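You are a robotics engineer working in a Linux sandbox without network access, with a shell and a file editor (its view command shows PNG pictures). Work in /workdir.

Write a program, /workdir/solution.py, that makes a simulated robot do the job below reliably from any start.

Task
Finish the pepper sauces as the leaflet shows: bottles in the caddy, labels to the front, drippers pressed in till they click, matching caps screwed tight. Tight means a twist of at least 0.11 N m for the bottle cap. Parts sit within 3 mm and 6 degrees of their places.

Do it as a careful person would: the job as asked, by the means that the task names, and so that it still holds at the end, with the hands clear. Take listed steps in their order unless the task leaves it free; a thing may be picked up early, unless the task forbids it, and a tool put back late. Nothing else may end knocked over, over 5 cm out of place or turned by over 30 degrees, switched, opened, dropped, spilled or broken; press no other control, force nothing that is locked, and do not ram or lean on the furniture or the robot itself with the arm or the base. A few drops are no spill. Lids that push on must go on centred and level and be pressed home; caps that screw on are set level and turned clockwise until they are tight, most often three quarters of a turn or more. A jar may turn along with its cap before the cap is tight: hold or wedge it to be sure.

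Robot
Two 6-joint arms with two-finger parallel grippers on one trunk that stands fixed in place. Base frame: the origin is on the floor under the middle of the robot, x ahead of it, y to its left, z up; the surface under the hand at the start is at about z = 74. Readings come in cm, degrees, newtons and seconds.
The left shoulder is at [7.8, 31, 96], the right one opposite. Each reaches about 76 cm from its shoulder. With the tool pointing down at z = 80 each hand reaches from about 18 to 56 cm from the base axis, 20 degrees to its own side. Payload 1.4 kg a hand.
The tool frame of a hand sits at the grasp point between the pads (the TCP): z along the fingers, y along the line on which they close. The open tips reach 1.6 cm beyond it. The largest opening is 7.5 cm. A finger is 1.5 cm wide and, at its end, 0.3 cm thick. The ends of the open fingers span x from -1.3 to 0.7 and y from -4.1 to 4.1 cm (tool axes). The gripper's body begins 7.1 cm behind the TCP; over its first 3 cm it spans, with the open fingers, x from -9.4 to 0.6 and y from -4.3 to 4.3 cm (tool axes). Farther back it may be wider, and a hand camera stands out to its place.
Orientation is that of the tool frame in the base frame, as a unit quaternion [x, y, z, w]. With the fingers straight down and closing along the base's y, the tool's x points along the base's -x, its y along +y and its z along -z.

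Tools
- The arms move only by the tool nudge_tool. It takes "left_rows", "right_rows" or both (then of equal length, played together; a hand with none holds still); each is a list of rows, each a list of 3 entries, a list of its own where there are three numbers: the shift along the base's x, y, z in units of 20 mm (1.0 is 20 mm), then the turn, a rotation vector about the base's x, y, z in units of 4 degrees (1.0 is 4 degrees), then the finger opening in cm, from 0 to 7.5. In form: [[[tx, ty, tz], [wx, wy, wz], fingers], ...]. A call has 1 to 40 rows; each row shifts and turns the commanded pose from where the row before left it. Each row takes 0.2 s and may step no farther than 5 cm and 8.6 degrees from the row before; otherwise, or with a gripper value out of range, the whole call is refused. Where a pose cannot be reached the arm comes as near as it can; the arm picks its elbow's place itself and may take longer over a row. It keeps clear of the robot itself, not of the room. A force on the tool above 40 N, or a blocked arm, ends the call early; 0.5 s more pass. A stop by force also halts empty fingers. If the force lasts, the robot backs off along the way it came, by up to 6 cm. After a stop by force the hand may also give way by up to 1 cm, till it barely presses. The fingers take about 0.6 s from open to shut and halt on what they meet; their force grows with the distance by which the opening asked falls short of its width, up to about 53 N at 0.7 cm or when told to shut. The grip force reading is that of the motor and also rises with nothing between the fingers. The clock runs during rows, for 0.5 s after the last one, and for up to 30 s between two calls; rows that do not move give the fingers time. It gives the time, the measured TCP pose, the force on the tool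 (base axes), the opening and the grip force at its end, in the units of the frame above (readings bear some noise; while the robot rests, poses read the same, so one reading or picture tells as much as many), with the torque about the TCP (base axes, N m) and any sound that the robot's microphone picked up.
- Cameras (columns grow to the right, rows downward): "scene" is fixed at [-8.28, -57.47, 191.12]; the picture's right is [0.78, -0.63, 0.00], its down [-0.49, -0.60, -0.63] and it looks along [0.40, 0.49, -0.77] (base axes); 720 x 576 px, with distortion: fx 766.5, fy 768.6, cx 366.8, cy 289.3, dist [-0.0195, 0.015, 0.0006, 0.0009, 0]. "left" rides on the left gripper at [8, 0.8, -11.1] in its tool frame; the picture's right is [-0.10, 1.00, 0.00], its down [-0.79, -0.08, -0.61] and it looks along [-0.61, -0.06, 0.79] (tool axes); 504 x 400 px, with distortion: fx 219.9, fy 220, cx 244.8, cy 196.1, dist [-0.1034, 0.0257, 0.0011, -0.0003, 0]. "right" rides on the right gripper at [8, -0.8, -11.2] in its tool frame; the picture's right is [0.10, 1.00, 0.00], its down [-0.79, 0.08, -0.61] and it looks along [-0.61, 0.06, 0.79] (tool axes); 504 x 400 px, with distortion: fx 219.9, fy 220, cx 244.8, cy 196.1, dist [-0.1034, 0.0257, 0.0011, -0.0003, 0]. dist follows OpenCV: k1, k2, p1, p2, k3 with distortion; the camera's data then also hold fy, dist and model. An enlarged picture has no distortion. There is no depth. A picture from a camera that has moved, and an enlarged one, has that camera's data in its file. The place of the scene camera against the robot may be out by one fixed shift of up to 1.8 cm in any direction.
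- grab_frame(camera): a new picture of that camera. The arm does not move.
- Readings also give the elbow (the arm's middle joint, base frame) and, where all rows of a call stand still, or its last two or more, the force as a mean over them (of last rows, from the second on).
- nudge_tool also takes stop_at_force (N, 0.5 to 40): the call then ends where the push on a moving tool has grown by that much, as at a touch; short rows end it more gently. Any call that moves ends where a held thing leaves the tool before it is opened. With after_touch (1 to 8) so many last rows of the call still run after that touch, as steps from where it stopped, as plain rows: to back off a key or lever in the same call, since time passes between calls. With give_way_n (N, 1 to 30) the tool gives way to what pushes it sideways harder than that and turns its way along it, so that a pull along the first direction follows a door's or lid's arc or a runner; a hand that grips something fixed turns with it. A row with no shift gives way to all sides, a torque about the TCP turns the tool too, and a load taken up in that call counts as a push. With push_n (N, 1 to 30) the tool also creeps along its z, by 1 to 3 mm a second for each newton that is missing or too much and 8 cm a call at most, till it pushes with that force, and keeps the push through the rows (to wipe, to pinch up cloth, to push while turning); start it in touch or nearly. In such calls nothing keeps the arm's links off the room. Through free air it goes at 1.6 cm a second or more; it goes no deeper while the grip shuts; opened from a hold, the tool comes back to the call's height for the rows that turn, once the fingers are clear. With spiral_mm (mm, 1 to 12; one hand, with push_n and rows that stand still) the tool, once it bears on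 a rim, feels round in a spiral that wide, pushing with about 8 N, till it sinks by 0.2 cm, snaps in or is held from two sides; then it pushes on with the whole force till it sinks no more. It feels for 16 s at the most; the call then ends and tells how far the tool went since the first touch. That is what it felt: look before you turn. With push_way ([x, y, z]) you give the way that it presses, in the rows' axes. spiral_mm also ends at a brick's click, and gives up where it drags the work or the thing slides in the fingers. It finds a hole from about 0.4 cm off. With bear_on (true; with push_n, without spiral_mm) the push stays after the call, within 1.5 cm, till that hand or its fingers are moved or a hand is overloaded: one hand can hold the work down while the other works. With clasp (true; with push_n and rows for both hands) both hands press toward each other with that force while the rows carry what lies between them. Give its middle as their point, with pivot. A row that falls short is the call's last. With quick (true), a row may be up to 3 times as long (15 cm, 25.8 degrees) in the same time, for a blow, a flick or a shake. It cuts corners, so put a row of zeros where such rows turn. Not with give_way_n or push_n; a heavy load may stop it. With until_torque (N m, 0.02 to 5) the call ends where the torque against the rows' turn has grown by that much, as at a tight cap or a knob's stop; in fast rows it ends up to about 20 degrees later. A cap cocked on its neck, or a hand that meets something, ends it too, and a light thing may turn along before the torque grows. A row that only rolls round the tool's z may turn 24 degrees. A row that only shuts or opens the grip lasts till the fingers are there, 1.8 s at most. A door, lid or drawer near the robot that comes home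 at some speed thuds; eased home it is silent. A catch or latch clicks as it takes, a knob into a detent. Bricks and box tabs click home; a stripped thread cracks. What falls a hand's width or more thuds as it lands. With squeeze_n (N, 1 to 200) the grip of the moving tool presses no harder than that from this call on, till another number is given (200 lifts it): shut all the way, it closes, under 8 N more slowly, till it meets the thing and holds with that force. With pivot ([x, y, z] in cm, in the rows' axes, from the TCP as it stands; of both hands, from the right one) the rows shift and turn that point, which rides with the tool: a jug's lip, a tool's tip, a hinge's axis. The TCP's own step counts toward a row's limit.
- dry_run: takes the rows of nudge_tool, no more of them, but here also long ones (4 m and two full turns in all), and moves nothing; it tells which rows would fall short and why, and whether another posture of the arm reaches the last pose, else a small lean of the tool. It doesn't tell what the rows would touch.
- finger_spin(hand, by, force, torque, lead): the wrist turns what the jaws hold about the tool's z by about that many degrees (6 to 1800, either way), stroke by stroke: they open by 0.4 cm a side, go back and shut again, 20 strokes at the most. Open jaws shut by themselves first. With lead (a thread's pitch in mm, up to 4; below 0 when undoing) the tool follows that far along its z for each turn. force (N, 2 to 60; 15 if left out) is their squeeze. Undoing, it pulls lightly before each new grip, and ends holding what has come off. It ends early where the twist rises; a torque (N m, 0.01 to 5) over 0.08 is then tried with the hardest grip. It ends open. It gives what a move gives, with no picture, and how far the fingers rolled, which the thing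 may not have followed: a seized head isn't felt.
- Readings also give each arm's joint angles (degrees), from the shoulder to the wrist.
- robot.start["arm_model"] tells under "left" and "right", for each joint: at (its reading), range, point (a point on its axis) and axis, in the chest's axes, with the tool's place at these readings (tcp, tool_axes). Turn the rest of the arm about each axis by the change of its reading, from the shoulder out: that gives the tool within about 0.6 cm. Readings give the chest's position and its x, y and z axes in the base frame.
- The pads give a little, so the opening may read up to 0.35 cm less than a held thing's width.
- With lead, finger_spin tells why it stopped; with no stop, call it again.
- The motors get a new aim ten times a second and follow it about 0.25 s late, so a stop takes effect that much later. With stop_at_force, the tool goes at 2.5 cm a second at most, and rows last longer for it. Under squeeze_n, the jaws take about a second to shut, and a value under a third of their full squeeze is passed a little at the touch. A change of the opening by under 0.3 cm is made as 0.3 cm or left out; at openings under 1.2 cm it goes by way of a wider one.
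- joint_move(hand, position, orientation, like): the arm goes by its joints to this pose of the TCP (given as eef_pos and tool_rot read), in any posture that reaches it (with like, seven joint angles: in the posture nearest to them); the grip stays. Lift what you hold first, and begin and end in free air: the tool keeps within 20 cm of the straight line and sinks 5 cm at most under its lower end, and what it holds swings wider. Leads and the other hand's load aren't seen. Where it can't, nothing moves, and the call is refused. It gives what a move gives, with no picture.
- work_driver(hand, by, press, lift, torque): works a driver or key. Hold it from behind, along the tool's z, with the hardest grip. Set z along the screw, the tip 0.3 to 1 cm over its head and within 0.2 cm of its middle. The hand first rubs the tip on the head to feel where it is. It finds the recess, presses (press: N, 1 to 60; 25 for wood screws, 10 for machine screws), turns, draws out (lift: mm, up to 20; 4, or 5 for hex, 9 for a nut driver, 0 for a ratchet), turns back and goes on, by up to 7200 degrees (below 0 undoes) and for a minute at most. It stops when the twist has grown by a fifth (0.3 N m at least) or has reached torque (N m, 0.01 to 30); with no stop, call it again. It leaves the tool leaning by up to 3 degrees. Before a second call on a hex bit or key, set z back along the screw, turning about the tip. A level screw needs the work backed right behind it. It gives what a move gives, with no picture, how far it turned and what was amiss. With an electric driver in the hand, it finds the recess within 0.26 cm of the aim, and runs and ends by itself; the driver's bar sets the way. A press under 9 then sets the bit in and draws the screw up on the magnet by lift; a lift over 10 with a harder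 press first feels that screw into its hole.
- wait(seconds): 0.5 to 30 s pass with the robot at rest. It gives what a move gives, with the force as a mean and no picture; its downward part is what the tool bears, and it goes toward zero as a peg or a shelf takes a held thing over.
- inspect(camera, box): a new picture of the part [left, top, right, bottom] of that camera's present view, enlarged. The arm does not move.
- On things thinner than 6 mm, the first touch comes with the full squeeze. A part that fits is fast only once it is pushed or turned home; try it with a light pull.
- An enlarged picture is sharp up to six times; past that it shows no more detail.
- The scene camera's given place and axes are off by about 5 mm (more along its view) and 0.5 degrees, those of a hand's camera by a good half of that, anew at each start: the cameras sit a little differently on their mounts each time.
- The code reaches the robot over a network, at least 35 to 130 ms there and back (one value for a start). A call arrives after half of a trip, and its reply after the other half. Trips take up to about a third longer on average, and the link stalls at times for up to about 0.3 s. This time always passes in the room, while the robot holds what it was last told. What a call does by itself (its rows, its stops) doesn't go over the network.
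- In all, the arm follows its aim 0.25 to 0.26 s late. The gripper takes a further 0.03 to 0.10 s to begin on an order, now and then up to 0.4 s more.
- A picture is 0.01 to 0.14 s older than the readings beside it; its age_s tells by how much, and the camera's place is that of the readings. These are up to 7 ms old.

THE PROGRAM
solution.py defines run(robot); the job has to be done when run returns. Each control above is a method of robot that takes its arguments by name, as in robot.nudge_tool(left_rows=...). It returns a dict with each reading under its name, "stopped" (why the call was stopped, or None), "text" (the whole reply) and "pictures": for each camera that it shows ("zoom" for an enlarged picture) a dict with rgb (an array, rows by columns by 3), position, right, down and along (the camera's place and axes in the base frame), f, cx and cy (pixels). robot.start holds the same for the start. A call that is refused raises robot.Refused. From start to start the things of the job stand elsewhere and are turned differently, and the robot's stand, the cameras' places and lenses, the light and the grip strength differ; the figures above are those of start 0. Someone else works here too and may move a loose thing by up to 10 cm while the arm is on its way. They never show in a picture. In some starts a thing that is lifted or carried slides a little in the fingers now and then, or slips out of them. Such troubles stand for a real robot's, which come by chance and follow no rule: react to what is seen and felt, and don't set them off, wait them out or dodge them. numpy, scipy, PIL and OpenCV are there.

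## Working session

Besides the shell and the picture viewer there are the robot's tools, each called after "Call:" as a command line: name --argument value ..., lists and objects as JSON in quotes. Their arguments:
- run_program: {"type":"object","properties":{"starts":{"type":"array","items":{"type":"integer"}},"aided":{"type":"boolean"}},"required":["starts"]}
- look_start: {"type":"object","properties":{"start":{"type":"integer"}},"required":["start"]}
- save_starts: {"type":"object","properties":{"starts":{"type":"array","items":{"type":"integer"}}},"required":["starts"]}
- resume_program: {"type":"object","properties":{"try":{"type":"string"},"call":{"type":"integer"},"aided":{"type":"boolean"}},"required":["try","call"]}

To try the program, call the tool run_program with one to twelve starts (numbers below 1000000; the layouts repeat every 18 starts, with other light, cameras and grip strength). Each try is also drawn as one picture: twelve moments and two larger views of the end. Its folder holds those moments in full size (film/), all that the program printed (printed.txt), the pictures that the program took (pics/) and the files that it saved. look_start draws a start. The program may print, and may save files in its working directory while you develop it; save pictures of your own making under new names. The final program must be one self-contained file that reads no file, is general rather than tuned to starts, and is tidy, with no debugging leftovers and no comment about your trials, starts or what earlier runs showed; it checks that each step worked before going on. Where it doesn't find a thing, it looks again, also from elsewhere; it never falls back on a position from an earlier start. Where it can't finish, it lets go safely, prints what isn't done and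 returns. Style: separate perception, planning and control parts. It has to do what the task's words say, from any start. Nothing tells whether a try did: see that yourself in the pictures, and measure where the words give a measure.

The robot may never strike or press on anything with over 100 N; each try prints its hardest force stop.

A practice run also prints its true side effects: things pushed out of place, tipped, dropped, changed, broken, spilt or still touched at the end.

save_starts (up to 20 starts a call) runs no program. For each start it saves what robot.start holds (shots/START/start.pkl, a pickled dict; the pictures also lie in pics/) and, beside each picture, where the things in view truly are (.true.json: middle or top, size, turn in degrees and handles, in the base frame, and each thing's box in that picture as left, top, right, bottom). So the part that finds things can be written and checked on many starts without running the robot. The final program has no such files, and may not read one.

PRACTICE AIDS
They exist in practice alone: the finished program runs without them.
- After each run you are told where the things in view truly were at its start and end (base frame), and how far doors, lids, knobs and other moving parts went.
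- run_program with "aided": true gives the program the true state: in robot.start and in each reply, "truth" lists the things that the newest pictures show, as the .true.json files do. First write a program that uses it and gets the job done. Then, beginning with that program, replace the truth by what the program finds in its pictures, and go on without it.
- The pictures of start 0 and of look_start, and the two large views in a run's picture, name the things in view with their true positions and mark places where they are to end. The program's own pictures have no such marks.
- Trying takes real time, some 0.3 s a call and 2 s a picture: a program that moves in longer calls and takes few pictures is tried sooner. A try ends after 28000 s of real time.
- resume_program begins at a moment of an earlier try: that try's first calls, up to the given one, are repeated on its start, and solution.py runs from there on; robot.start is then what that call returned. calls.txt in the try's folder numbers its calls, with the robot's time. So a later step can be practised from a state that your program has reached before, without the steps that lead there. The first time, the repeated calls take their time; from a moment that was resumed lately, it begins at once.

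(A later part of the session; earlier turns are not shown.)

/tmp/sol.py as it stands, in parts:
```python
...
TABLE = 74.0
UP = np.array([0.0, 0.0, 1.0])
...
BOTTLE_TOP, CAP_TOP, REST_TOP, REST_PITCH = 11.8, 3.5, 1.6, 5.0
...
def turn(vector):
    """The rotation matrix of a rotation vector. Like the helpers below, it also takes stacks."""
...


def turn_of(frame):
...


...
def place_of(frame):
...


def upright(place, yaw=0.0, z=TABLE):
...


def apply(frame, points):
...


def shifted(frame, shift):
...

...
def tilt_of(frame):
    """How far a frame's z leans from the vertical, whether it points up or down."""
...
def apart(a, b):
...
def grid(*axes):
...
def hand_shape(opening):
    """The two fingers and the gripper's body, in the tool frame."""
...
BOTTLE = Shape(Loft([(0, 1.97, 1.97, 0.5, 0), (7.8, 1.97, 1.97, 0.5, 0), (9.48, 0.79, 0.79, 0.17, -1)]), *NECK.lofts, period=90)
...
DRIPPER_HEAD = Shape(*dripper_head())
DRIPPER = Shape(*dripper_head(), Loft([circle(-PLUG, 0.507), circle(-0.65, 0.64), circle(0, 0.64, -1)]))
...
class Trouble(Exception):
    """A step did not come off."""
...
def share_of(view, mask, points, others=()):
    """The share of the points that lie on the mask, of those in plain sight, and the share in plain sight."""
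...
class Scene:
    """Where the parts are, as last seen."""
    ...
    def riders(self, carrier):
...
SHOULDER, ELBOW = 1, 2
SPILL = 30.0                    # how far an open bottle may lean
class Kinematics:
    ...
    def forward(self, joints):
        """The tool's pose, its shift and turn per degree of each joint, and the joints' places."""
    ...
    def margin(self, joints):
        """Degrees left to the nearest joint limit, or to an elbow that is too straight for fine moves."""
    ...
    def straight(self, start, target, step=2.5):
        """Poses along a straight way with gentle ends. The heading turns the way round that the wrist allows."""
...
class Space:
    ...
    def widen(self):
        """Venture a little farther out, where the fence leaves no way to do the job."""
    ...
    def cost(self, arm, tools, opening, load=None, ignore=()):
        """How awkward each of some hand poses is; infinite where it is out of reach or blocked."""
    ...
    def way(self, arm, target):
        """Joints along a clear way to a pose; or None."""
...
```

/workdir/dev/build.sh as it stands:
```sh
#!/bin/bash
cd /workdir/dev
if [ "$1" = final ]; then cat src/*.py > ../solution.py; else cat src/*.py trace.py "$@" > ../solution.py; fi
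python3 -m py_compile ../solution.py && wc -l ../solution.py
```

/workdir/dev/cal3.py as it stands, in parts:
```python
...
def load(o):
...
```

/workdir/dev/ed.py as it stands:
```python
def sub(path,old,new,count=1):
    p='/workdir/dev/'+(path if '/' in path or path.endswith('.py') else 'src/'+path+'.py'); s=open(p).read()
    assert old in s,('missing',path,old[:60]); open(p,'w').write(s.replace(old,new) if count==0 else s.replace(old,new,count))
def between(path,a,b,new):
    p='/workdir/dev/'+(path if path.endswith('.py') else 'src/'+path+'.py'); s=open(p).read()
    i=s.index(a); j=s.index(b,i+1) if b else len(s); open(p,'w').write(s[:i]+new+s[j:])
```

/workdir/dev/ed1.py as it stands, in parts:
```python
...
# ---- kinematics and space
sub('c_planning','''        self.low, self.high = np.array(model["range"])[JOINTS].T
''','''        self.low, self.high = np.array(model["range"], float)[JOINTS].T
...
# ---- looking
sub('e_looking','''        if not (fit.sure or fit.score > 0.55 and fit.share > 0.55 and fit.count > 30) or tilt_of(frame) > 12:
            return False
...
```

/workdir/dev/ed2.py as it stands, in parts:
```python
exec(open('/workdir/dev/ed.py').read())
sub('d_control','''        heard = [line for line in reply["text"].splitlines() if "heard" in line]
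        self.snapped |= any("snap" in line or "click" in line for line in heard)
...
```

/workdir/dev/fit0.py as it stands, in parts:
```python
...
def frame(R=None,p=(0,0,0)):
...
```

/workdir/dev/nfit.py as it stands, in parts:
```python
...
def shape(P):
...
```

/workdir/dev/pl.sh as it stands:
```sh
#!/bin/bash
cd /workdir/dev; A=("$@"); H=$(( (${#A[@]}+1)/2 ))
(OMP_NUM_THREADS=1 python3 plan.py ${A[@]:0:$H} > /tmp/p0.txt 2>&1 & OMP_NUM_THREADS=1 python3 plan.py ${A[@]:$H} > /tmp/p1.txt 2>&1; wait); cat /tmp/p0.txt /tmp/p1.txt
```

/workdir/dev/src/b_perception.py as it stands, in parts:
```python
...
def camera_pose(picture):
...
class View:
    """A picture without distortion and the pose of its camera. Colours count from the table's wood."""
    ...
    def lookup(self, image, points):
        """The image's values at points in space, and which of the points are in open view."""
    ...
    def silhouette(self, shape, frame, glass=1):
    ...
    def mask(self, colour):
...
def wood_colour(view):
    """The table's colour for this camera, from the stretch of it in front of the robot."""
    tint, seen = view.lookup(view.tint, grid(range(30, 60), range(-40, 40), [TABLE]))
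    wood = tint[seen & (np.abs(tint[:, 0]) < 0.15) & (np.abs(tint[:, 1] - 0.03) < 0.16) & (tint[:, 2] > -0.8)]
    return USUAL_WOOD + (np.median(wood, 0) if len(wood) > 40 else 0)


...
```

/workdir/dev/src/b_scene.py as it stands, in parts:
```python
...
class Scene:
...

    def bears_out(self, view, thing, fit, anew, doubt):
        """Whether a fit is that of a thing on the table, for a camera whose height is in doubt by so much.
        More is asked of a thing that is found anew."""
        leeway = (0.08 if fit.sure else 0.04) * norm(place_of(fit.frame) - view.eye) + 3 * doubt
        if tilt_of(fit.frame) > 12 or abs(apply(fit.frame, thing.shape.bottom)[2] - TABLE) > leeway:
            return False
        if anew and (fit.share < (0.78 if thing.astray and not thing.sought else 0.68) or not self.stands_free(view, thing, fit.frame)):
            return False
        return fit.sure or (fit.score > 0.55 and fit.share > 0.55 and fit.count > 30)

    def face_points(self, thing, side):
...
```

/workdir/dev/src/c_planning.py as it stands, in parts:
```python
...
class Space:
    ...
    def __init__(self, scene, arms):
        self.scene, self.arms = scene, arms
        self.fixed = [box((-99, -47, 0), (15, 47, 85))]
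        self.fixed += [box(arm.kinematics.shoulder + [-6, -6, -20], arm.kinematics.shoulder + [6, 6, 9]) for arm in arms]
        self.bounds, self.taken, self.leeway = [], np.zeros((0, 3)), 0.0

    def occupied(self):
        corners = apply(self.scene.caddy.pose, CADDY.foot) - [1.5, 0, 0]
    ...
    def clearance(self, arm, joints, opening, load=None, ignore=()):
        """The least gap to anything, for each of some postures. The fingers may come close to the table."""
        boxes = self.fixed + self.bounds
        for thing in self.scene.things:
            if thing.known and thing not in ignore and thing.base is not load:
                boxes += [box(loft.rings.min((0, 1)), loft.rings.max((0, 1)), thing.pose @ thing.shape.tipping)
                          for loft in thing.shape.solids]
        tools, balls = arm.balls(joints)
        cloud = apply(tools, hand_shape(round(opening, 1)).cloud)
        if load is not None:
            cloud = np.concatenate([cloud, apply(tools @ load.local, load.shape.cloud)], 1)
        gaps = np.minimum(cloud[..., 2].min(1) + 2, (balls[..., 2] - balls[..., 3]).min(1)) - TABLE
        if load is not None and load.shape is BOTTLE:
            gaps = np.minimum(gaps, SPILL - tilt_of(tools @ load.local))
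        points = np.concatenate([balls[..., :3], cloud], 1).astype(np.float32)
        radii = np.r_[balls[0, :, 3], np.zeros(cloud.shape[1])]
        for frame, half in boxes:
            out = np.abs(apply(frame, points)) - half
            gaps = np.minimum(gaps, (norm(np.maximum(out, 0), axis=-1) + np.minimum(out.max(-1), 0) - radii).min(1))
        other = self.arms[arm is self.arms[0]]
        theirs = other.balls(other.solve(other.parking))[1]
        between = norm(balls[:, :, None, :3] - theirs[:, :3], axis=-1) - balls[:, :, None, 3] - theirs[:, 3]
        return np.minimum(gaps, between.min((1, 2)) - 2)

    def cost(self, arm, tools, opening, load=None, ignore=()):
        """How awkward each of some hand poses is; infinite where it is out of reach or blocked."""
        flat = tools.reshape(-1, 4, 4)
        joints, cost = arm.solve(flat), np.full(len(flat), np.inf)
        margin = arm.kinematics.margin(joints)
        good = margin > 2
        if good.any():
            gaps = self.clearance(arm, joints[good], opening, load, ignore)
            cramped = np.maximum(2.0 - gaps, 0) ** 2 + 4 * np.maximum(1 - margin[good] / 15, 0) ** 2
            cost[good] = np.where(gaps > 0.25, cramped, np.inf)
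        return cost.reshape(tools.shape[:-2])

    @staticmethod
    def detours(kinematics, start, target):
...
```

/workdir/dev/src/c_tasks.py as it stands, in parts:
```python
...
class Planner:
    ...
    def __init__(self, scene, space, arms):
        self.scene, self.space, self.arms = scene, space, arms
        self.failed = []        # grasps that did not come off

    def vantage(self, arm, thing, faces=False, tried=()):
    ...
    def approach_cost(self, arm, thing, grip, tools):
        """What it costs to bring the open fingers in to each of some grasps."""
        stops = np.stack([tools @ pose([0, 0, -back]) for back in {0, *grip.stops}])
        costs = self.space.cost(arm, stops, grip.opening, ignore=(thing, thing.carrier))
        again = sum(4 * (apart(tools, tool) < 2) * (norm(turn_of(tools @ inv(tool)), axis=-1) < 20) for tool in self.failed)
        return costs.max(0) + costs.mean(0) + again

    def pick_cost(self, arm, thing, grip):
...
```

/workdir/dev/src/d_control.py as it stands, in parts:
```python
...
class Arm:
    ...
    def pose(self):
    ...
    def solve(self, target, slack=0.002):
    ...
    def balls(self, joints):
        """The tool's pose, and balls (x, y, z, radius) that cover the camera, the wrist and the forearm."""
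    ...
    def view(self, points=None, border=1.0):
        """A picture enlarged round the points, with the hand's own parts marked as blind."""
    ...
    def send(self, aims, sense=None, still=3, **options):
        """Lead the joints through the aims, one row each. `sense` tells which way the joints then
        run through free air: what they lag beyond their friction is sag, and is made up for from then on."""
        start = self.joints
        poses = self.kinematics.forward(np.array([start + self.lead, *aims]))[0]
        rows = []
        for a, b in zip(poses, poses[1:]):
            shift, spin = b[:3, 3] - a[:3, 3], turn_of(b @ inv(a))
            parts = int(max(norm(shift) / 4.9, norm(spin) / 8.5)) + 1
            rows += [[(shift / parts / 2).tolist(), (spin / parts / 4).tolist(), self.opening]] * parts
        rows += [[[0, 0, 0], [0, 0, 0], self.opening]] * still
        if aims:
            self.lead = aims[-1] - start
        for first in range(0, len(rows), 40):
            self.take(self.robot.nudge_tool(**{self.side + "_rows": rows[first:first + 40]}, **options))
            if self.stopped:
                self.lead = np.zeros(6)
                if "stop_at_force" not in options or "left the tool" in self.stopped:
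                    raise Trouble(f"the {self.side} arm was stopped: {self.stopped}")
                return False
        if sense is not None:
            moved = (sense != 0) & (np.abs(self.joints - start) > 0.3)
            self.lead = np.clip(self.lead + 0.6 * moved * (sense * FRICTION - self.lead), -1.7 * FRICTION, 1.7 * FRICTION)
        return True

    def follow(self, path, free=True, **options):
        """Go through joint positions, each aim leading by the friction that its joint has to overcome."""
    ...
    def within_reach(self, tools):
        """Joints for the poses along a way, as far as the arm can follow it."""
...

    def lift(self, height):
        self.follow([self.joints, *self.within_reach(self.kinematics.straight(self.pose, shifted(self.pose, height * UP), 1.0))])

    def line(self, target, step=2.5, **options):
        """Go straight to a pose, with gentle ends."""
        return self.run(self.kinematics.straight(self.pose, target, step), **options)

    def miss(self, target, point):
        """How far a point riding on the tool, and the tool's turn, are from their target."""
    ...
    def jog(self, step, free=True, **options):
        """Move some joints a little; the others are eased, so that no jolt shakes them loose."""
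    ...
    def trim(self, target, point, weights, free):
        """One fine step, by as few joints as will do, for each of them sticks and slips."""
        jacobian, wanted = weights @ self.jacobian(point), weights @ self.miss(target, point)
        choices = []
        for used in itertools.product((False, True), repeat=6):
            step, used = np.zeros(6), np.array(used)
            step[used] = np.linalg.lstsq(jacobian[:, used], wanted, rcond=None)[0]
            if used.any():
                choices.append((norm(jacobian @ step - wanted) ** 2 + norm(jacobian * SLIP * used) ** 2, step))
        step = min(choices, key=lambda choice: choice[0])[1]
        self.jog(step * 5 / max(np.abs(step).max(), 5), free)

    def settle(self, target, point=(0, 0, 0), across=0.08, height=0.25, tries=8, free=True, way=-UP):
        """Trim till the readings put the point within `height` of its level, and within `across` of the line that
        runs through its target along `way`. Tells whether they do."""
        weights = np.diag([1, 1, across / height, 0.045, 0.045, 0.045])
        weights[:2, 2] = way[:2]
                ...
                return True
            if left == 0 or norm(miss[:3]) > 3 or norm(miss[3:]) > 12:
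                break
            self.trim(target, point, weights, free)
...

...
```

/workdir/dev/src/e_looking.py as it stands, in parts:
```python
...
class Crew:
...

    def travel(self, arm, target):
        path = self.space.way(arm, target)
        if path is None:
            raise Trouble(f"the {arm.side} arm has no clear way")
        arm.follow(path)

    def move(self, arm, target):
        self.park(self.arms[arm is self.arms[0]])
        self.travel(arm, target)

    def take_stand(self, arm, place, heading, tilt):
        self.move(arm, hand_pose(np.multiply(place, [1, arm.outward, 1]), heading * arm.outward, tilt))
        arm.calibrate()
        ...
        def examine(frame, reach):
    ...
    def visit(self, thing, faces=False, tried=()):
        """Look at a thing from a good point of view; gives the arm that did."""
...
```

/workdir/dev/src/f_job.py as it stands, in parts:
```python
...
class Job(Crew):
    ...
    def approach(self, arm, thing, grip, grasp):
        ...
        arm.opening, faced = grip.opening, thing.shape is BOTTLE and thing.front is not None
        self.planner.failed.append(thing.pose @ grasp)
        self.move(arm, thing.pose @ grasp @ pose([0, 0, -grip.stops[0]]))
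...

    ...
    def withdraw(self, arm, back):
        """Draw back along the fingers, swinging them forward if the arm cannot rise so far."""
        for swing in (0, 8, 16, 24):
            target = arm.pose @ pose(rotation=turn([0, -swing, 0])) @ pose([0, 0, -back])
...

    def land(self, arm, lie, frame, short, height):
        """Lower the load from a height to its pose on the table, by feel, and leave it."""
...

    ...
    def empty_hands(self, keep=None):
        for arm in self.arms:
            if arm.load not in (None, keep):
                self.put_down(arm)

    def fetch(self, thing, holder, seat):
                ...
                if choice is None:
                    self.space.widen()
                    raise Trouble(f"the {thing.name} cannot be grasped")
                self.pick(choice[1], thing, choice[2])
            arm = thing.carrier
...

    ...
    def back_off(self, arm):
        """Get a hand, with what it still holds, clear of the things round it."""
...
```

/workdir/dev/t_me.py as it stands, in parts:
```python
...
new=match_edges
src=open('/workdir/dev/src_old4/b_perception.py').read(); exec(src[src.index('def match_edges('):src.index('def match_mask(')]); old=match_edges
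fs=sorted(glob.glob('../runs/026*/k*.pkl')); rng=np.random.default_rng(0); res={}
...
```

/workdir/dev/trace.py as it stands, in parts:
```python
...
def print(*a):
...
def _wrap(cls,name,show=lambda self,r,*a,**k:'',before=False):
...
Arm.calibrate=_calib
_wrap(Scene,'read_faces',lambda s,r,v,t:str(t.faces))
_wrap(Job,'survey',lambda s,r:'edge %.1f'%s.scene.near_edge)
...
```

```bash
cd /workdir/dev; cat > /tmp/e.py <<'EOF'
exec(open('/workdir/dev/ed.py').read())
sub('b_perception','''    tint, seen = view.lookup(view.tint, grid(range(30, 60), range(-40, 40), [TABLE]))
''','''    stretch = grid(range(25, 60), range(-40, 40), [TABLE])
    tint, seen = view.lookup(view.tint, stretch)
    seen &= view.lookup(view.rgb, stretch)[0].max(1) < 250
''')
sub('b_perception','''"""The table's colour for this camera, from the stretch of it in front of the robot."""''','''"""The table's colour for this camera, from the stretch of it in front of the robot that is not overexposed."""''')
between('c_planning','        tools, balls = arm.balls(joints)\n','        points = np.concatenate([balls','''        (tools, balls), hand = arm.balls(joints), hand_shape(round(opening, 1)).cloud
        cloud = apply(tools, hand)
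        lowest = cloud[..., 2] + np.interp(hand[:, 2], [-6, -1.3], [-0.5, 2])
        gaps = np.minimum(lowest.min(1), (balls[..., 2] - balls[..., 3]).min(1)) - TABLE
        if load is not None:
            carried = apply(tools @ load.local, load.shape.cloud)
            cloud, gaps = np.concatenate([cloud, carried], 1), np.minimum(gaps, 2 * (carried[..., 2].min(1) - TABLE))
            if load.shape is BOTTLE:
                gaps = np.minimum(gaps, SPILL - tilt_of(tools @ load.local))
''')
sub('c_planning','The fingers may come close to the table.','The fingertips may come close to the table.')
sub('c_planning','''        theirs = other.balls(other.solve(other.parking))[1]
''','''        theirs = np.vstack([other.balls(other.solve(other.parking))[1], [*place_of(other.parking), 5.5]])
''')
sub('c_planning','''        self.bounds, self.taken, self.leeway = [], np.zeros((0, 3)), 0.0
''','''        self.bounds, self.taken, self.leeway = [], np.zeros((0, 3)), 0.0
        self.failed = []        # hand poses at which something did not come off
''')
sub('c_planning','''            cost[good] = np.where(gaps > 0.25, cramped, np.inf)
''','''            cost[good] = np.where(gaps > 0.25, cramped, np.inf)
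        for tool in self.failed:
            cost += 3 * (norm(place_of(flat - tool), axis=-1) < 3) * (norm(turn_of(flat @ inv(tool)), axis=-1) < 20)
''')
sub('c_tasks','''        self.failed = []        # grasps that did not come off
''','')
sub('c_tasks','''        again = sum(4 * (apart(tools, tool) < 2) * (norm(turn_of(tools @ inv(tool)), axis=-1) < 20) for tool in self.failed)
        return costs.max(0) + costs.mean(0) + again
''','''        return costs.max(0) + costs.mean(0)
''')
sub('f_job','self.planner.failed','self.space.failed',0)
sub('f_job','''        for arm in self.arms:
            self.back_off(arm)
''','''        self.space.failed += [arm.pose for arm in self.arms if arm.stopped]
        for arm in self.arms:
            self.back_off(arm)
''')
between('f_job','        for swing in (0, 8, 16, 24):','    def land(','''        targets = [arm.pose @ pose(rotation=turn([0, -swing, 0])) @ pose([0, 0, -back]) for swing in (0, 8, 16, 24)]
        arm.toward(max(targets, key=lambda target: min(arm.kinematics.margin(arm.solve(target)), 0)), 1.5)

''')
between('d_control','    def lift(self, height):','    def line(','''    def toward(self, target, step):
        """Go straight toward a pose, as far as the arm can."""
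        self.follow([self.joints, *self.within_reach(self.kinematics.straight(self.pose, target, step))])

    def lift(self, height):
        self.toward(shifted(self.pose, height * UP), 1.0)

''')
between('d_control','        poses = self.kinematics.forward(np.array([start','        rows += [[[0, 0, 0]','''        stops = np.array([start + self.lead, *aims])
        poses, rows = self.kinematics.forward(stops)[0], []
        for a, b, bend in zip(poses, poses[1:], np.abs(np.diff(stops, axis=0))):
            shift, spin = b[:3, 3] - a[:3, 3], turn_of(b @ inv(a))
            parts = int(max(norm(shift) / 4.9, norm(spin) / 8.5, bend[[SHOULDER, ELBOW]].max() / 3.5)) + 1
            rows += [[(shift / parts / 2).tolist(), (spin / parts / 4).tolist(), self.opening]] * parts
''')
sub('d_control','''        self.jog(step * 5 / max(np.abs(step).max(), 5), free)
''','''        size = np.abs(step).max()
        self.jog(step * 5 / max(size, 5), free, **({"stop_at_force": 25} if size > 1.5 else {}))
''')
sub('d_control','''            if left == 0 or norm(miss[:3]) > 3 or norm(miss[3:]) > 12:
''','''            if left == 0 or self.stopped or norm(miss[:3]) > 3 or norm(miss[3:]) > 12:
''')
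between('e_looking','    def travel(self, arm, target):','    def move(','''    def travel(self, arm, target):
        for _ in range(2):
            path = self.space.way(arm, target)
            if path is None:
                raise Trouble(f"the {arm.side} arm has no clear way")
            arm.follow(path)
            if norm(place_of(arm.pose - target)) < 3:
                return
        self.space.failed.append(target)
        raise Trouble(f"the {arm.side} arm falls short")

''')
sub('f_job','''                    self.space.widen()
                    raise Trouble(f"the {thing.name} cannot be grasped")''','''                    self.space.widen()
                    self.visit(thing)
                    raise Trouble(f"the {thing.name} cannot be grasped")''')
EOF
python3 /tmp/e.py; ./build.sh; grep -l "REST" ../runs/0[34]*/k*.pkl 2>/dev/null | cut -d/ -f3 | uniq -c | tr '\n' ' '; grep -n "rest" ../runs/041_start166/log.txt | cut -c1-170 | head -12
```

```text
2445 ../solution.py
     50 033_start120      16 033_start121     152 033_start122       1 033_start123      17 033_start127      79 033_start128       1 033_start131       4 036_start10       9 036_start24       5 036_start4       2 037_start132       4 037_start133       4 037_start135       8 037_start136       5 037_start137      19 037_start138      19 037_start139      35 037_start141       1 037_start143       5 040_start144       3 040_start145      23 040_start146      15 040_start147      11 040_start148      10 040_start149      23 040_start150       2 040_start151      15 040_start152       8 040_start153       1 040_start154       2 040_start155      24 041_start156       8 041_start157       8 041_start158       9 041_start159     131 041_start160      13 041_start161       2 041_start162      34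 041_start163      35 041_start164       5 041_start166       3 041_start167      51 041_start168 27:[24 36]   v13 examine l dripper rest r8.0 sc 0.82 sh 0.91 n 50 at [33.86  7.36 73.16] moved [-1.17  1.16 -0.84] yaw 83.2 tilt 0.2 err [-0.1 -1.8 -0.  -0.  -0.   0.5]
28:[25 37]   v14 examine l dripper rest r0.6 sc 0.84 sh 0.87 n 116 at [33.71  7.4  73.49] moved [-0.16  0.05  0.33] yaw 83.3 tilt 0.3 err [-0.1 -1.8 -0.  -0.  -0.   0.5]
46:[36 61] visit dripper rest
48:[38 66]   v20 examine l dripper rest r3.0 sc 0.50 sh 0.95 n 70 at [33.21  6.19 73.78] moved [-0.56 -1.2   0.21] yaw 81.8 tilt 1.1 err [-0.2 -1.8  0.7 -0.  -0.1  0.6]
```

```bash
cd /workdir/dev; cat > /tmp/rest.py <<'EOF'
exec(open('/workdir/dev/off.py').read())
import collections
R=collections.defaultdict(list)
for p in sorted(glob.glob('/workdir/runs/03[37]*/k*.pkl')+glob.glob('/workdir/runs/04*/k*.pkl')+glob.glob('/workdir/runs/02[34]*/k*.pkl')):
    k=pickle.load(open(p,'rb'))
    if 'REST' not in k.get('shape',[]): continue
    try: v,k=load(p)
    except Exception as e: continue
    T=k['T']; rid=[f for s,f in k['others'] if s is DRIPPER and abs((inv(T)@f)[2,3]-REST_TOP)<0.8 and abs((inv(T)@f)[1,3])<1.5]
    if not rid: continue
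    w=v.mask('white'); out=[]
    for f in rid:
        s=(v.silhouette(DRIPPER_HEAD,f)>0)&(v.blind==0); out.append(w[s].mean() if s.any() else np.nan)
    R[p.split('/')[3]].append('%s:%s'%(p[-7:-4],','.join('%.0f'%(100*o) for o in out)))
for k,v in R.items(): print(k,' '.join(v[:9]))
EOF
python3 /tmp/rest.py
```

```text
023_start16 014:5,0,0 015:5,0,0 016:nan,nan,11 017:nan,nan,10 018:0,0,0 019:0,0,0 031:17,16,16 032:17,17,17 033:nan,0,56
024_start16 010:0,0,12 011:0,0,5 012:nan,nan,13 013:nan,nan,12 014:0,0,0 015:0,0,0 027:16,15,15 028:15,14,14 029:nan,0,57
033_start122 080:56,63,79 081:52,59,75
033_start128 078:79,86,87
037_start132 111:61 112:26
040_start146 077:29,33,37 117:77 118:47
040_start147 094:74,79 095:63,81
040_start148 110:77 111:72
040_start150 130:70 131:72 132:66 133:69 134:18 135:2 136:5 137:0 138:0
040_start153 123:78 124:72
041_start156 080:85,83,82 081:84,83,81
041_start157 075:43,55,68 076:nan,51,58
041_start158 074:60,70,79 075:49,67,74
041_start159 075:74,81,89 076:74,81,89
041_start161 088:91,78,73 089:89,75,63
041_start163 089:100,86,76 090:99,88,73
041_start164 075:6,9,12 076:27,33,38 077:78,83,83 078:80,85,86 079:65,72,78 080:68,73,76
041_start168 087:62,77,78 088:20,74,84
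```

```bash
cd /workdir/runs; sed -n 1,50p 041_start166/log.txt | grep -v "read_faces\|calibrate" | cut -c1-150; ls 041_start166/pics | head -30 | tr '\n' ' '
```

```text
[0 0] survey
[2 4]     travel l [ 27.  30. 102.] h0 t6 miss [ 0.25 -0.08 -0.07]
[4 7]     travel r [ 27. -30. 102.] h0 t6 miss [ 0.17 -0.08 -0.04]
[7 10]     travel l [ 27.  30. 102.] h0 t6 miss [0.11 0.03 0.26]
[9 13]   v1 examine l caddy r8.0 sc 0.97 sh 0.87 n 314 at [27.66  3.01 73.39] moved [-0.14  0.26 -0.61] yaw 82.5 tilt 2.0 err [0. 0. 0. 0. 0. 0.]
[10 15]   v2 examine l caddy r0.6 sc 0.96 sh 0.98 n 616 at [27.67  3.09 73.46] moved [0.01 0.08 0.07] yaw 82.5 tilt 1.8 err [0. 0. 0. 0. 0. 0.]
[11 17]   v3 examine l green bottle r5.0 sc 0.89 sh 1.00 n 77 at [42.33 19.14 73.37] moved [ 2.14 -1.86 -0.63] yaw 3.2 tilt 0.3 err [-0.4 -1.6 -0.  -0
[12 18]   v4 examine l green bottle r0.6 sc 0.93 sh 0.90 n 126 at [42.34 19.15 73.32] moved [ 0.01  0.01 -0.05] yaw 3.3 tilt 0.6 err [-0.4 -1.6 -0.  -
[13 20]   v5 examine l yellow bottle r5.0 sc 0.85 sh 0.95 n 171 at [23.09 25.71 73.7 ] moved [-0.06  0.06 -0.3 ] yaw -10.0 tilt 0.3 err [-0.4 -2.1 -0.
[14 21]   v6 examine l yellow bottle r0.6 sc 0.85 sh 0.89 n 304 at [23.06 25.76 73.96] moved [-0.02  0.05  0.26] yaw -10.0 tilt 0.3 err [-0.4 -2.1 -0.
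[15 23]   v7 examine l red bottle r5.0 sc 0.80 sh 0.92 n 156 at [38.83 11.14 73.75] moved [-0.76  0.67 -0.25] yaw 28.4 tilt 0.3 err [-0.5 -1.9 -0.  -0
[16 25]   v8 examine l red bottle r0.6 sc 0.82 sh 0.90 n 253 at [38.8  11.19 73.84] moved [-0.03  0.05  0.09] yaw 28.0 tilt 0.1 err [-0.5 -1.9 -0.  -0
[17 26]   v9 examine l yellow cap r5.0 sc 0.99 sh 0.96 n 139 at [ 41.65 -20.09  74.44] moved [-0.71  1.06  0.44] yaw -0.0 tilt 0.1 err [-0.5 -1.9 -0. 
[18 27]   v10 examine l yellow cap r0.6 sc 0.99 sh 0.97 n 181 at [ 41.65 -20.08  74.46] moved [0.   0.01 0.02] yaw -0.0 tilt 0.2 err [-0.5 -1.9 -0.  -
[19 29]   v11 examine l red cap r5.0 sc 1.00 sh 0.98 n 106 at [ 34.28 -19.64  74.19] moved [-0.3  -0.    0.19] yaw -0.0 tilt 0.3 err [-0.2 -1.8 -0.  -
[20 30]   v12 examine l red cap r0.6 sc 1.00 sh 0.99 n 179 at [ 34.25 -19.55  74.26] moved [-0.03  0.09  0.07] yaw -0.0 tilt 0.1 err [-0.2 -1.8 -0.  -
[21 33]     travel l [ 30.  14. 102.] h0 t18 miss [0.12 0.04 0.43]
[24 36]   v13 examine l dripper rest r8.0 sc 0.82 sh 0.91 n 50 at [33.86  7.36 73.16] moved [-1.17  1.16 -0.84] yaw 83.2 tilt 0.2 err [-0.1 -1.8 -0.  
[25 37]   v14 examine l dripper rest r0.6 sc 0.84 sh 0.87 n 116 at [33.71  7.4  73.49] moved [-0.16  0.05  0.33] yaw 83.3 tilt 0.3 err [-0.1 -1.8 -0. 
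[26 39]   v15 examine l green cap r5.0 sc 1.00 sh 0.98 n 144 at [ 38.75 -29.46  74.11] moved [-0.28  0.41  0.11] yaw 0.0 tilt 0.4 err [-0.1 -1.8 -0.3 
[27 40]   v16 examine l green cap r0.6 sc 0.99 sh 0.98 n 231 at [ 38.68 -29.34  74.2 ] moved [-0.06  0.12  0.09] yaw 0.0 tilt 0.3 err [-0.1 -1.8 -0.3 
[28 40]     travel l [ 30.  14. 102.] h0 t18 miss [-0.02 -0.02 -0.04]
[29 42]     travel l [ 30.  30. 102.] h0 t28 miss [ 0.09 -0.09 -0.23]
[30 43] visit green bottle
[31 47]     travel l [38.9 20.2 94.1] h-17 t15 miss [-0.2   0.16  0.15]
[32 48]   v17 examine l green bottle r3.0 sc 0.92 sh 0.94 n 186 at [42.52 19.58 73.88] moved [-0.07  0.47  0.22] yaw 2.9 tilt 0.3 err [-0.1 -1.8  0.3 
[32 48] visit yellow bottle
[33 51]     travel l [23.  25.7 94.9] h-14 t0 miss [ 0.   -0.09 -0.17]
[34 54]   v18 examine l yellow bottle r3.0 sc 0.86 sh 0.88 n 190 at [22.95 25.81 74.04] moved [-0.01  0.1   0.05] yaw -10.4 tilt 0.4 err [-0.2 -1.8  0
[34 54] visit red bottle
[35 58]     travel l [35.5 13.1 94.3] h-30 t15 miss [0.07 0.1  0.2 ]
[36 61]   v19 examine l red bottle r3.0 sc 0.81 sh 0.92 n 174 at [39.25 11.37 73.93] moved [0.41 0.19 0.02] yaw 27.4 tilt 0.3 err [-0.3 -1.9  0.6  0. 
[36 61] visit dripper rest
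[37 64]     travel l [30.2 10.3 91.7] h-39 t15 miss [ 0.11 -0.12  0.09]
[38 66]   v20 examine l dripper rest r3.0 sc 0.50 sh 0.95 n 70 at [33.21  6.19 73.78] moved [-0.56 -1.2   0.21] yaw 81.8 tilt 1.1 err [-0.2 -1.8  0.7 
[38 66] visit green cap
[39 70]     travel l [ 27.  30. 102.] h0 t6 miss [-0.05 -0.05 -0.18]
000_left.json 000_left.png 000_right.json 000_right.png 000_scene.json 000_scene.png 001_zoom.json 001_zoom.png 003_zoom.json 003_zoom.png 006_zoom.json 006_zoom.png 007_zoom.json 007_zoom.png 009_zoom.json 009_zoom.png 010_zoom.json 010_zoom.png 011_zoom.json 011_zoom.png 012_zoom.json 012_zoom.png 013_zoom.json 013_zoom.png 014_zoom.json 014_zoom.png 015_zoom.json 015_zoom.png 017_zoom.json 017_zoom.png 
```

```bash
cd /workdir/dev; cat > /tmp/e.py <<'EOF'
exec(open('/workdir/dev/ed.py').read())
sub('b_scene','''    def bears_out(self''','''    def shows_drippers(self, view, frame):
        """Whether white shows where the drippers on a rest would be. The caddy's shadow can look much like a bare one."""
        heads = [apply(frame @ rider.seat, DRIPPER_HEAD.cloud) for rider in self.riders(self.rest)]
        white = cv2.dilate(np.uint8(view.mask("white")), np.ones((7, 7)))
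        return not heads or share_of(view, white, np.vstack(heads))[0] > 0.3

    def bears_out(self''')
sub('b_scene','''        return fit.sure or (fit.score > 0.55 and fit.share > 0.55 and fit.count > 30)
''','''        if anew and thing is self.rest and not thing.sought and not self.shows_drippers(view, fit.frame):
            return False
        unmistakable = not anew and fit.share > 0.85 and fit.count > 200 and fit.score > 0.2
        return fit.sure or unmistakable or (fit.score > 0.55 and fit.share > 0.55 and fit.count > 30)
''')
EOF
python3 /tmp/e.py; ./build.sh; cat > /tmp/rest2.py <<'EOF'
exec(open('/workdir/dev/off.py').read())
import json,os
def pic(p):
    d=json.load(open(p)); d['rgb']=np.array(Image.open(p[:-4]+'png').convert('RGB')); return d
for d in sorted(glob.glob('/workdir/runs/04[01]*')):
    out=[]
    for l in open(d+'/log.txt'):
        if 'visit dripper rest' in l: break
        m=re.match(r'\[(\d+) .*examine (.) dripper rest r0.6 sc (\S+) sh (\S+) .* at \[(.*?)\] .* yaw (\S+)',l)
        if not m or float(m.group(3))<0.45: continue
        side={'l':'left','r':'right'}[m.group(2)]; P=pic(d+'/pics/000_%s.json'%side); wood=wood_colour(View(P,camera_pose(P)))
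        Q=pic(d+'/pics/%03d_zoom.json'%int(m.group(1))); v=View(Q,camera_pose(Q),wood); sc=Scene()
        at=np.array(m.group(5).split(),float); f=sc.examine(v,sc.rest,upright(at,float(m.group(6))),3,(0,),3)
        heads=np.vstack([apply(f.frame@r.seat,DRIPPER_HEAD.cloud) for r in sc.drippers])
        out.append('%.2f(sh%.2f)'%(share_of(v,cv2.dilate(np.uint8(v.mask('white')),np.ones((7,7))),heads)[0],f.share))
    print(d[-3:],*out,end=' | ',flush=True)
EOF
python3 /tmp/rest2.py
```

```text
2454 ../solution.py
144 0.00(sh0.00) | Traceback (most recent call last):
  File "/tmp/rest2.py", line 12, in <module>
    Q=pic(d+'/pics/%03d_zoom.json'%int(m.group(1))); v=View(Q,camera_pose(Q),wood); sc=Scene()
  File "/tmp/rest2.py", line 4, in pic
    d=json.load(open(p)); d['rgb']=np.array(Image.open(p[:-4]+'png').convert('RGB')); return d
                ~~~~^^^
FileNotFoundError: [Errno 2] No such file or directory: '/workdir/runs/040_start145/pics/014_zoom.json'
```

```bash
cd /workdir/dev; timeout 570 ./pl.sh 0 1 2 3 4 5 6 7 8 9 10 11 12 13 14 15 16 17 | cut -c1-420
```

```text
0 OK 38s s44.1|Lc t20 w-30 r55|SLIDE>43,1,-83 s3.8|Lrb t25 w50 r33|Lyb t25 w-5 r50|Lgb t25 w9 r56|Rd t18|Rd t0|Rd t12|Rgc t20 w-85 r46|l132t0|Ryc t20 w-26 r50|l132t10|Rrc t40 w-12 r63|DOWN|Rrc t10 w-102 r43|r132t0|PUSHr7>2.50|PUSHl15>0.51 []
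1 OK 41s s19.4|Rc t20 w-11 r54|SLIDE>41,-6,-77 s0.7|Lyb t15 w41 r43|Lrb t15 w23 r48|DOWN|Rrb t25 w4 r54|Lgb t25 w-45 r55|Rd t0*3|Rrc t10 w29 r49|r132t0|Rgc t30 w-43 r58|l132t0|Ryc t40 w2 r62|DOWN|Ryc t10 w-29 r40|r132t0|PUSHr15>0.23 []
2 OK 31s s6.1|Lc t20 w40 r44|SLIDE>44,0,-72 s3.4|Rrb t25 w54 r52|Lyb t15 w-17 r31|Lgb t15 w-6 r49|Ld t18|Rd t0|Rd t12|Rgc t20 w-84 r33|l132t0|Rrc t30 w-10 r51|r132t10|Ryc t30 w-11 r54|r132t10 []
3 OK 31s s6.7|Lc t20 w44 r37|SLIDE>40,5,-66 s2.9|Lrb t15 w-64 r28|Lyb t7 w-72 r37|Lgb t15 w-102 r43|Ld t18|Rd t12|Rd t0|Rrc t10 w48 r43|r132t10|Rgc t30 w-2 r46|l132t0|Ryc t20 w-15 r49|l132t0 []
4 OK 35s s0.2|Lyb t15 w96 r17|Lrb t15 w-32 r37|Lgb t25 w-69 r37|Rd t12|Rd t0*2|Rrc t0 w-107 r31|r132t0|Rgc t10 w-95 r32|l132t0|Ryc t30 w-13 r38|l132t0 []
5 OK 37s s35.0|Rc t20 w-52 r51|SLIDE>41,-3,-67 s0.3|Lyb t15 w21 r46|Lrb t15 w-79 r46|DOWN|Lrb t25 w-86 r37|Lgb t25 w-54 r52|Rd t0*3|Rgc t10 w-98 r38|l132t0|Rrc t10 w-76 r50|r132t0|Ryc t30 w-8 r57|r132t0|PUSHl16>0.25 []
6 OK 33s s1.6|Lrb t15 w36 r24|Lyb t7 w-64 r32|Lgb t25 w-28 r45|Rd t18|Rd t0*2|Ryc t10 w81 r28|l132t0|Rrc t10 w-94 r33|r132t10|Rgc t30 w6 r35|l132t0 []
7 OK 32s s24.6|Lc t20 w-25 r53|SLIDE>41,1,62 s5.7|Lrb t15 w64 r36|Lgb t25 w13 r50|Lyb t15 w-13 r51|Rd t0|Rd t24|Rd t12|Rgc t10 w-97 r50|r132t0|Ryc t20 w-8 r54|l132t10|Rrc t30 w-11 r55|l132t0|PUSHr4>2.19|PUSHl13>0.30 []
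8 OK 34s s17.5|Rc t20 w-43 r51|SLIDE>43,-6,-81 s1.1|Rrb t25 w65 r51|Lyb t15 w-15 r50|DOWN|Lyb t15 w81 r37|Lgb t15 w16 r52|Rd t0*2|Rd t12|Rgc t20 w-79 r45|l132t10|Ryc t10 w8 r51|r132t0|Rrc t30 w-1 r61|r132t0|PUSHr4>1.77|PUSHl10>0.47 []
9 OK 27s s4.0|Rrb t15 w-59 r43|Lgb t15 w37 r39|Lyb t25 w-41 r49|Rd t0*3|Ryc t10 w6 r41|r132t10|Rgc t10 w-86 r42|r132t10|Rrc t30 w5 r48|r132t10 []
10 OK 33s s3.1|Lrb t15 w-4 r34|Lyb t15 w-7 r36|Lgb t15 w-45 r45|Rd t0|Rd t18|Rd t0|Ryc t10 w-68 r40|l132t0|Rgc t20 w-87 r41|l132t0|Rrc t30 w-8 r51|r132t0 []
11 OK 29s s21.3|Rc t20 w-63 r53|SLIDE>40,-9,-104 s0.7|Rrb t15 w-20 r47|Lyb t15 w-36 r38|Lgb t15 w-34 r45|Rd t0|Rd t6|Rd t0|Rrc t10 w-12 r39|r132t0|Rgc t10 w-11 r48|r132t10|Ryc t30 w-9 r54|r132t0|PUSHr4>2.08|PUSHl11>0.38 []
12 OK 31s s12.0|Lc t20 w10 r53|SLIDE>42,-5,-87 s1.3|Rrb t15 w75 r48|Lgb t15 w-72 r44|Lyb t15 w70 r44|Rd t0*2|Rd t12|Ryc t10 w-8 r36|r132t0|Rgc t20 w-34 r40|l132t10|Rrc t10 w-99 r44|r132t0|PUSHl7>0.35 []
13 OK 37s s4.3|Lc t20 w20 r41|SLIDE>39,-0,-95 s1.8|Lrb t15 w-60 r27|Lyb t7 w30 r39|Lgb t15 w-44 r40|Rd t0|Rd t12|Rd t0|Rgc t20 w-28 r38|l132t0|Rrc t10 w-97 r47|r132t0|Ryc t40 w19 r54|DOWN|Ryc t10 w-89 r41|r132t0 []
14 OK 40s s14.8|Lc t20 w59 r43|SLIDE>40,3,-56 s1.4|Lrb t15 w-77 r33|Lyb t15 w-33 r35|Lgb t15 w-8 r53|Rd t12*2|Rd t0|Ryc t20 w-10 r53|l132t0|Rgc t20 w-68 r53|l132t0|Rrc t40 w-4 r64|DOWN|Rrc t10 w-16 r33|r132t10|PUSHl11>0.12 []
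15 OK 32s s4.1|Lgb t15 w-70 r28|Lrb t15 w-47 r36|Lyb t15 w-7 r39|Ld t0*3|Rgc t20 w-95 r34|l132t0|Lrc t20 w-16 r56|l132t10|Lyc t0 w-106 r49|l132t0 []
16 OK 41s s0.0|Lrb t15 w-56 r23|Lyb t15 w15 r38|DOWN|Lyb t15 w92 r29|Lgb t15 w-26 r41|DOWN|Lgb t15 w98 r29|Rd t0*3|Rrc t10 w-93 r32|r132t0|Rgc t30 w-1 r45|l132t0|Ryc t30 w-11 r46|r132t0 []
17 OK 31s s5.3|Lc t20 w67 r50|SLIDE>44,-5,-72 s1.4|Lrb t35 w-63 r28|Lyb t15 w33 r33|DOWN|Lyb t15 w31 r31|Lgb t15 w-59 r51|Rd t0*2|Rd t12|Ryc t10 w-28 r44|r132t10|Rrc t10 w-106 r49|r132t0|Rgc t30 w-4 r52|l132t10 []
```

```bash
cd /workdir/dev; ls ../runs/040_start145/pics | head -24 | tr '\n' ' '; grep -m2 "dripper rest r0.6" ../runs/040_start145/log.txt | cut -c1-120; head -20 ../runs/040_start145/calls.txt | tr '\n' ';'; ls ../runs/041_start166/pics | wc -l; df -h /workdir | tail -1
```

```text
000_left.json 000_left.png 000_right.json 000_right.png 000_scene.json 000_scene.png 003_zoom.json 003_zoom.png 004_zoom.json 004_zoom.png 007_zoom.json 007_zoom.png 008_zoom.json 008_zoom.png 009_zoom.json 009_zoom.png 010_zoom.json 010_zoom.png 011_zoom.json 011_zoom.png 012_zoom.json 012_zoom.png 013_zoom.json 013_zoom.png [14 41]   v8 examine l dripper rest r0.6 sc 0.98 sh 1.00 n 66 at [ 37.97 -30.37  74.29] moved [-0.07  0.18  0.16] yaw 83
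[226 732]   v83 examine r dripper rest r0.6 sc 1.00 sh 0.98 n 156 at [ 36.7  -30.39  74.01] moved [ 0.02  0.11 -0.01] ya
1 2.6 s nudge_tool;2 4.6 s nudge_tool;3 4.8 s inspect;4 4.9 s inspect;5 6.3 s nudge_tool;6 6.3 s inspect;7 6.5 s inspect;8 8.4 s inspect;9 9.4 s inspect;10 10.8 s inspect;11 11.1 s inspect;12 11.6 s inspect;13 12.0 s inspect;14 12.5 s inspect;15 12.9 s inspect;16 13.3 s inspect;17 13.6 s inspect;18 14.0 s inspect;19 14.3 s inspect;20 14.7 s inspect;166
/dev/vda        252G  8.6G   73G  11% /
```

```bash
cd /workdir/dev; sed -i "s|^        Q=pic(d+'/pics/%03d_zoom|        if not os.path.exists(d+'/pics/%03d_zoom.json'%int(m.group(1))): continue\n        Q=pic(d+'/pics/%03d_zoom|; s|04\[01\]\*|0[34][013789]*|; s|yaw (.S+)',l)|yaw (\\\\S+) .*err \\\\[(.*)\\\\]',l)|" /tmp/rest2.py; sed -i "s|f=sc.examine(v,sc.rest,upright(at,float(m.group(6))),3,(0,),3)|f=sc.examine(v,sc.rest,upright(at,float(m.group(6))),4,(0,),4)|" /tmp/rest2.py; timeout 500 python3 /tmp/rest2.py
```

```text
115 | 109 | 120 0.12(sh0.00) 0.00(sh0.00) | 121 | 122 0.00(sh0.00) | 123 0.91(sh0.98) | 124 0.00(sh0.00) | 125 0.82(sh1.00) | 126 0.83(sh0.94) | 127 0.40(sh1.00) | 128 0.00(sh0.00) | 130 | 131 | 132 0.00(sh0.00) | 133 0.00(sh0.00) | 134 0.00(sh0.00) | 135 0.00(sh0.00) | 136 0.00(sh0.00) 0.00(sh0.00) | 137 0.00(sh0.00) | 138 0.00(sh0.00) | 139 0.00(sh0.00) | 140 0.00(sh0.00) | 141 0.00(sh0.00) | 142 0.00(sh0.00) | 143 0.00(sh0.00) 0.00(sh0.00) | 141 | 141 | 144 0.00(sh0.00) | 145 | 146 0.00(sh0.00) | 147 0.00(sh0.00) | 148 | 149 0.00(sh0.00) | 150 | 151 0.00(sh0.00) | 152 0.00(sh0.00) | 153 0.00(sh0.00) | 154 0.00(sh0.00) 0.97(sh0.98) | 155 0.00(sh0.00) | 156 0.00(sh0.00) | 157 0.00(sh0.00) | 158 0.00(sh0.00) | 159 0.00(sh0.00) | 160 1.00(sh1.00) | 161 0.00(sh0.00) 0.00(sh0.00) | 162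 0.00(sh0.00) | 163 0.00(sh0.00) | 164 0.00(sh0.00) | 166 0.00(sh0.00) | 167 0.00(sh0.00) | 168 | Traceback (most recent call last):
  File "/tmp/rest2.py", line 7, in <module>
    for l in open(d+'/log.txt'):
             ~~~~^^^^^^^^^^^^^^
FileNotFoundError: [Errno 2] No such file or directory: '/workdir/runs/043_start159/log.txt'
```

```bash
cd /workdir/dev; ls ../runs/041_start166/pics | grep png | tr '\n' ' ' | cut -c1-700; cat ../runs/041_start166/pics/025_zoom.json | tr -d ' \n' | cut -c1-400; sed -n 20,27p ../runs/041_start166/calls.txt
```

```text
000_left.png 000_right.png 000_scene.png 001_zoom.png 003_zoom.png 006_zoom.png 007_zoom.png 009_zoom.png 010_zoom.png 011_zoom.png 012_zoom.png 013_zoom.png 014_zoom.png 015_zoom.png 017_zoom.png 018_zoom.png 019_zoom.png 020_zoom.png 021_zoom.png 022_zoom.png 025_zoom.png 026_zoom.png 027_zoom.png 028_zoom.png 029_zoom.png 030_zoom.png 034_zoom.png 036_zoom.png 039_zoom.png 041_zoom.png 044_zoom.png 048_zoom.png 050_zoom.png 053_zoom.png 055_zoom.png 058_zoom.png 062_zoom.png 065_zoom.png 068_zoom.png 072_zoom.png 080_zoom.png 085_zoom.png 089_zoom.png 093_zoom.png 094_zoom.png 097_zoom.png 098_zoom.png 101_zoom.png 102_zoom.png 109_zoom.png 110_zoom.png 116_zoom.png 117_zoom.png 120_zoom.
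{"position":[19.23,14.51,109.67],"right":[0.0994,0.9938,0.0497],"down":[0.5938,-0.0994,0.7984],"along":[0.7984,-0.0499,-0.6001],"f":606.2,"cx":253.7,"cy":280.4,"age_s":0.092}
20 14.6 s inspect
21 18.0 s nudge_tool
22 18.1 s inspect
23 18.1 s inspect
24 18.2 s inspect
25 18.6 s inspect
26 19.0 s inspect
27 19.3 s inspect
```

View /workdir/runs/041_start166/pics/025_zoom.png

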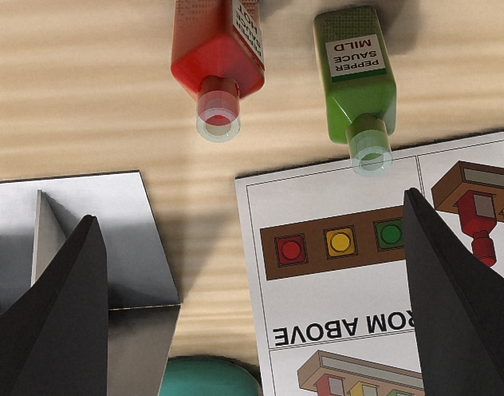

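```bash
cd /workdir/dev; cat > /tmp/rest2.py <<'EOF'
exec(open('/workdir/dev/off.py').read())
import json,os
def pic(p):
    d=json.load(open(p)); d['rgb']=np.array(Image.open(p[:-4]+'png').convert('RGB')); return d
for d in sorted(glob.glob('/workdir/runs/037*')+glob.glob('/workdir/runs/04[01]*')):
    out=[]
    for l in open(d+'/log.txt'):
        if 'visit dripper rest' in l: break
        m=re.match(r'\[(\d+) .*examine (.) dripper rest r0.6 sc (\S+) sh (\S+) .* at \[(.*?)\] .* yaw (\S+)',l)
        if not m or float(m.group(3))<0.45: continue
        side={'l':'left','r':'right'}[m.group(2)]; P=pic(d+'/pics/000_%s.json'%side); wood=wood_colour(View(P,camera_pose(P)))
        at=np.array(m.group(5).split(),float); n=int(m.group(1)); C=[]
        for p in glob.glob(d+'/pics/*zoom.json'):
            if n-1<=int(p[-13:-10])<=n+8:
                j=json.load(open(p)); x=(at-j['position'])@np.array([j['right'],j['down'],j['along']]).T; px=j['f']*x[:2]/x[2]+[j['cx'],j['cy']]
                w,h=Image.open(p[:-4]+'png').size
                if norm(px-[w/2,h/2])<70: C.append((j['f'],p))
        if not C: continue
        Q=pic(max(C)[1]); v=View(Q,camera_pose(Q),wood); sc=Scene()
        f=sc.examine(v,sc.rest,upright(at,float(m.group(6))),4,(0,),4)
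        heads=np.vstack([apply(f.frame@r.seat,DRIPPER_HEAD.cloud) for r in sc.drippers])
        out.append('%.2f(sh%.2f)'%(share_of(v,cv2.dilate(np.uint8(v.mask('white')),np.ones((7,7))),heads)[0],f.share))
    print(d[-3:],*out,end=' | ',flush=True)
EOF
timeout 500 python3 /tmp/rest2.py
```

```text
132 | 133 | 134 | 135 | 136 | 137 | 138 | 139 | 140 | 141 | 142 | 143 | 144 | 145 | 146 | 147 | 148 0.97(sh1.00) | 149 | 150 0.97(sh1.00) | 151 | 152 | 153 | 154 | 155 | 156 | 157 | 158 | 159 | 160 0.94(sh1.00) | 161 | 162 | 163 | 164 | 166 | 167 | 168 0.96(sh1.00) | 
```

```bash
cd /workdir/dev; python3 - <<'EOF'
exec(open('/workdir/dev/ed.py').read())
sub('trace.py',"_wrap(Scene,'read_faces'","_wrap(Scene,'shows_drippers',lambda s,r,*a:str(r))\n_wrap(Scene,'read_faces'")
EOF
./build.sh
```

```text
2455 ../solution.py
```

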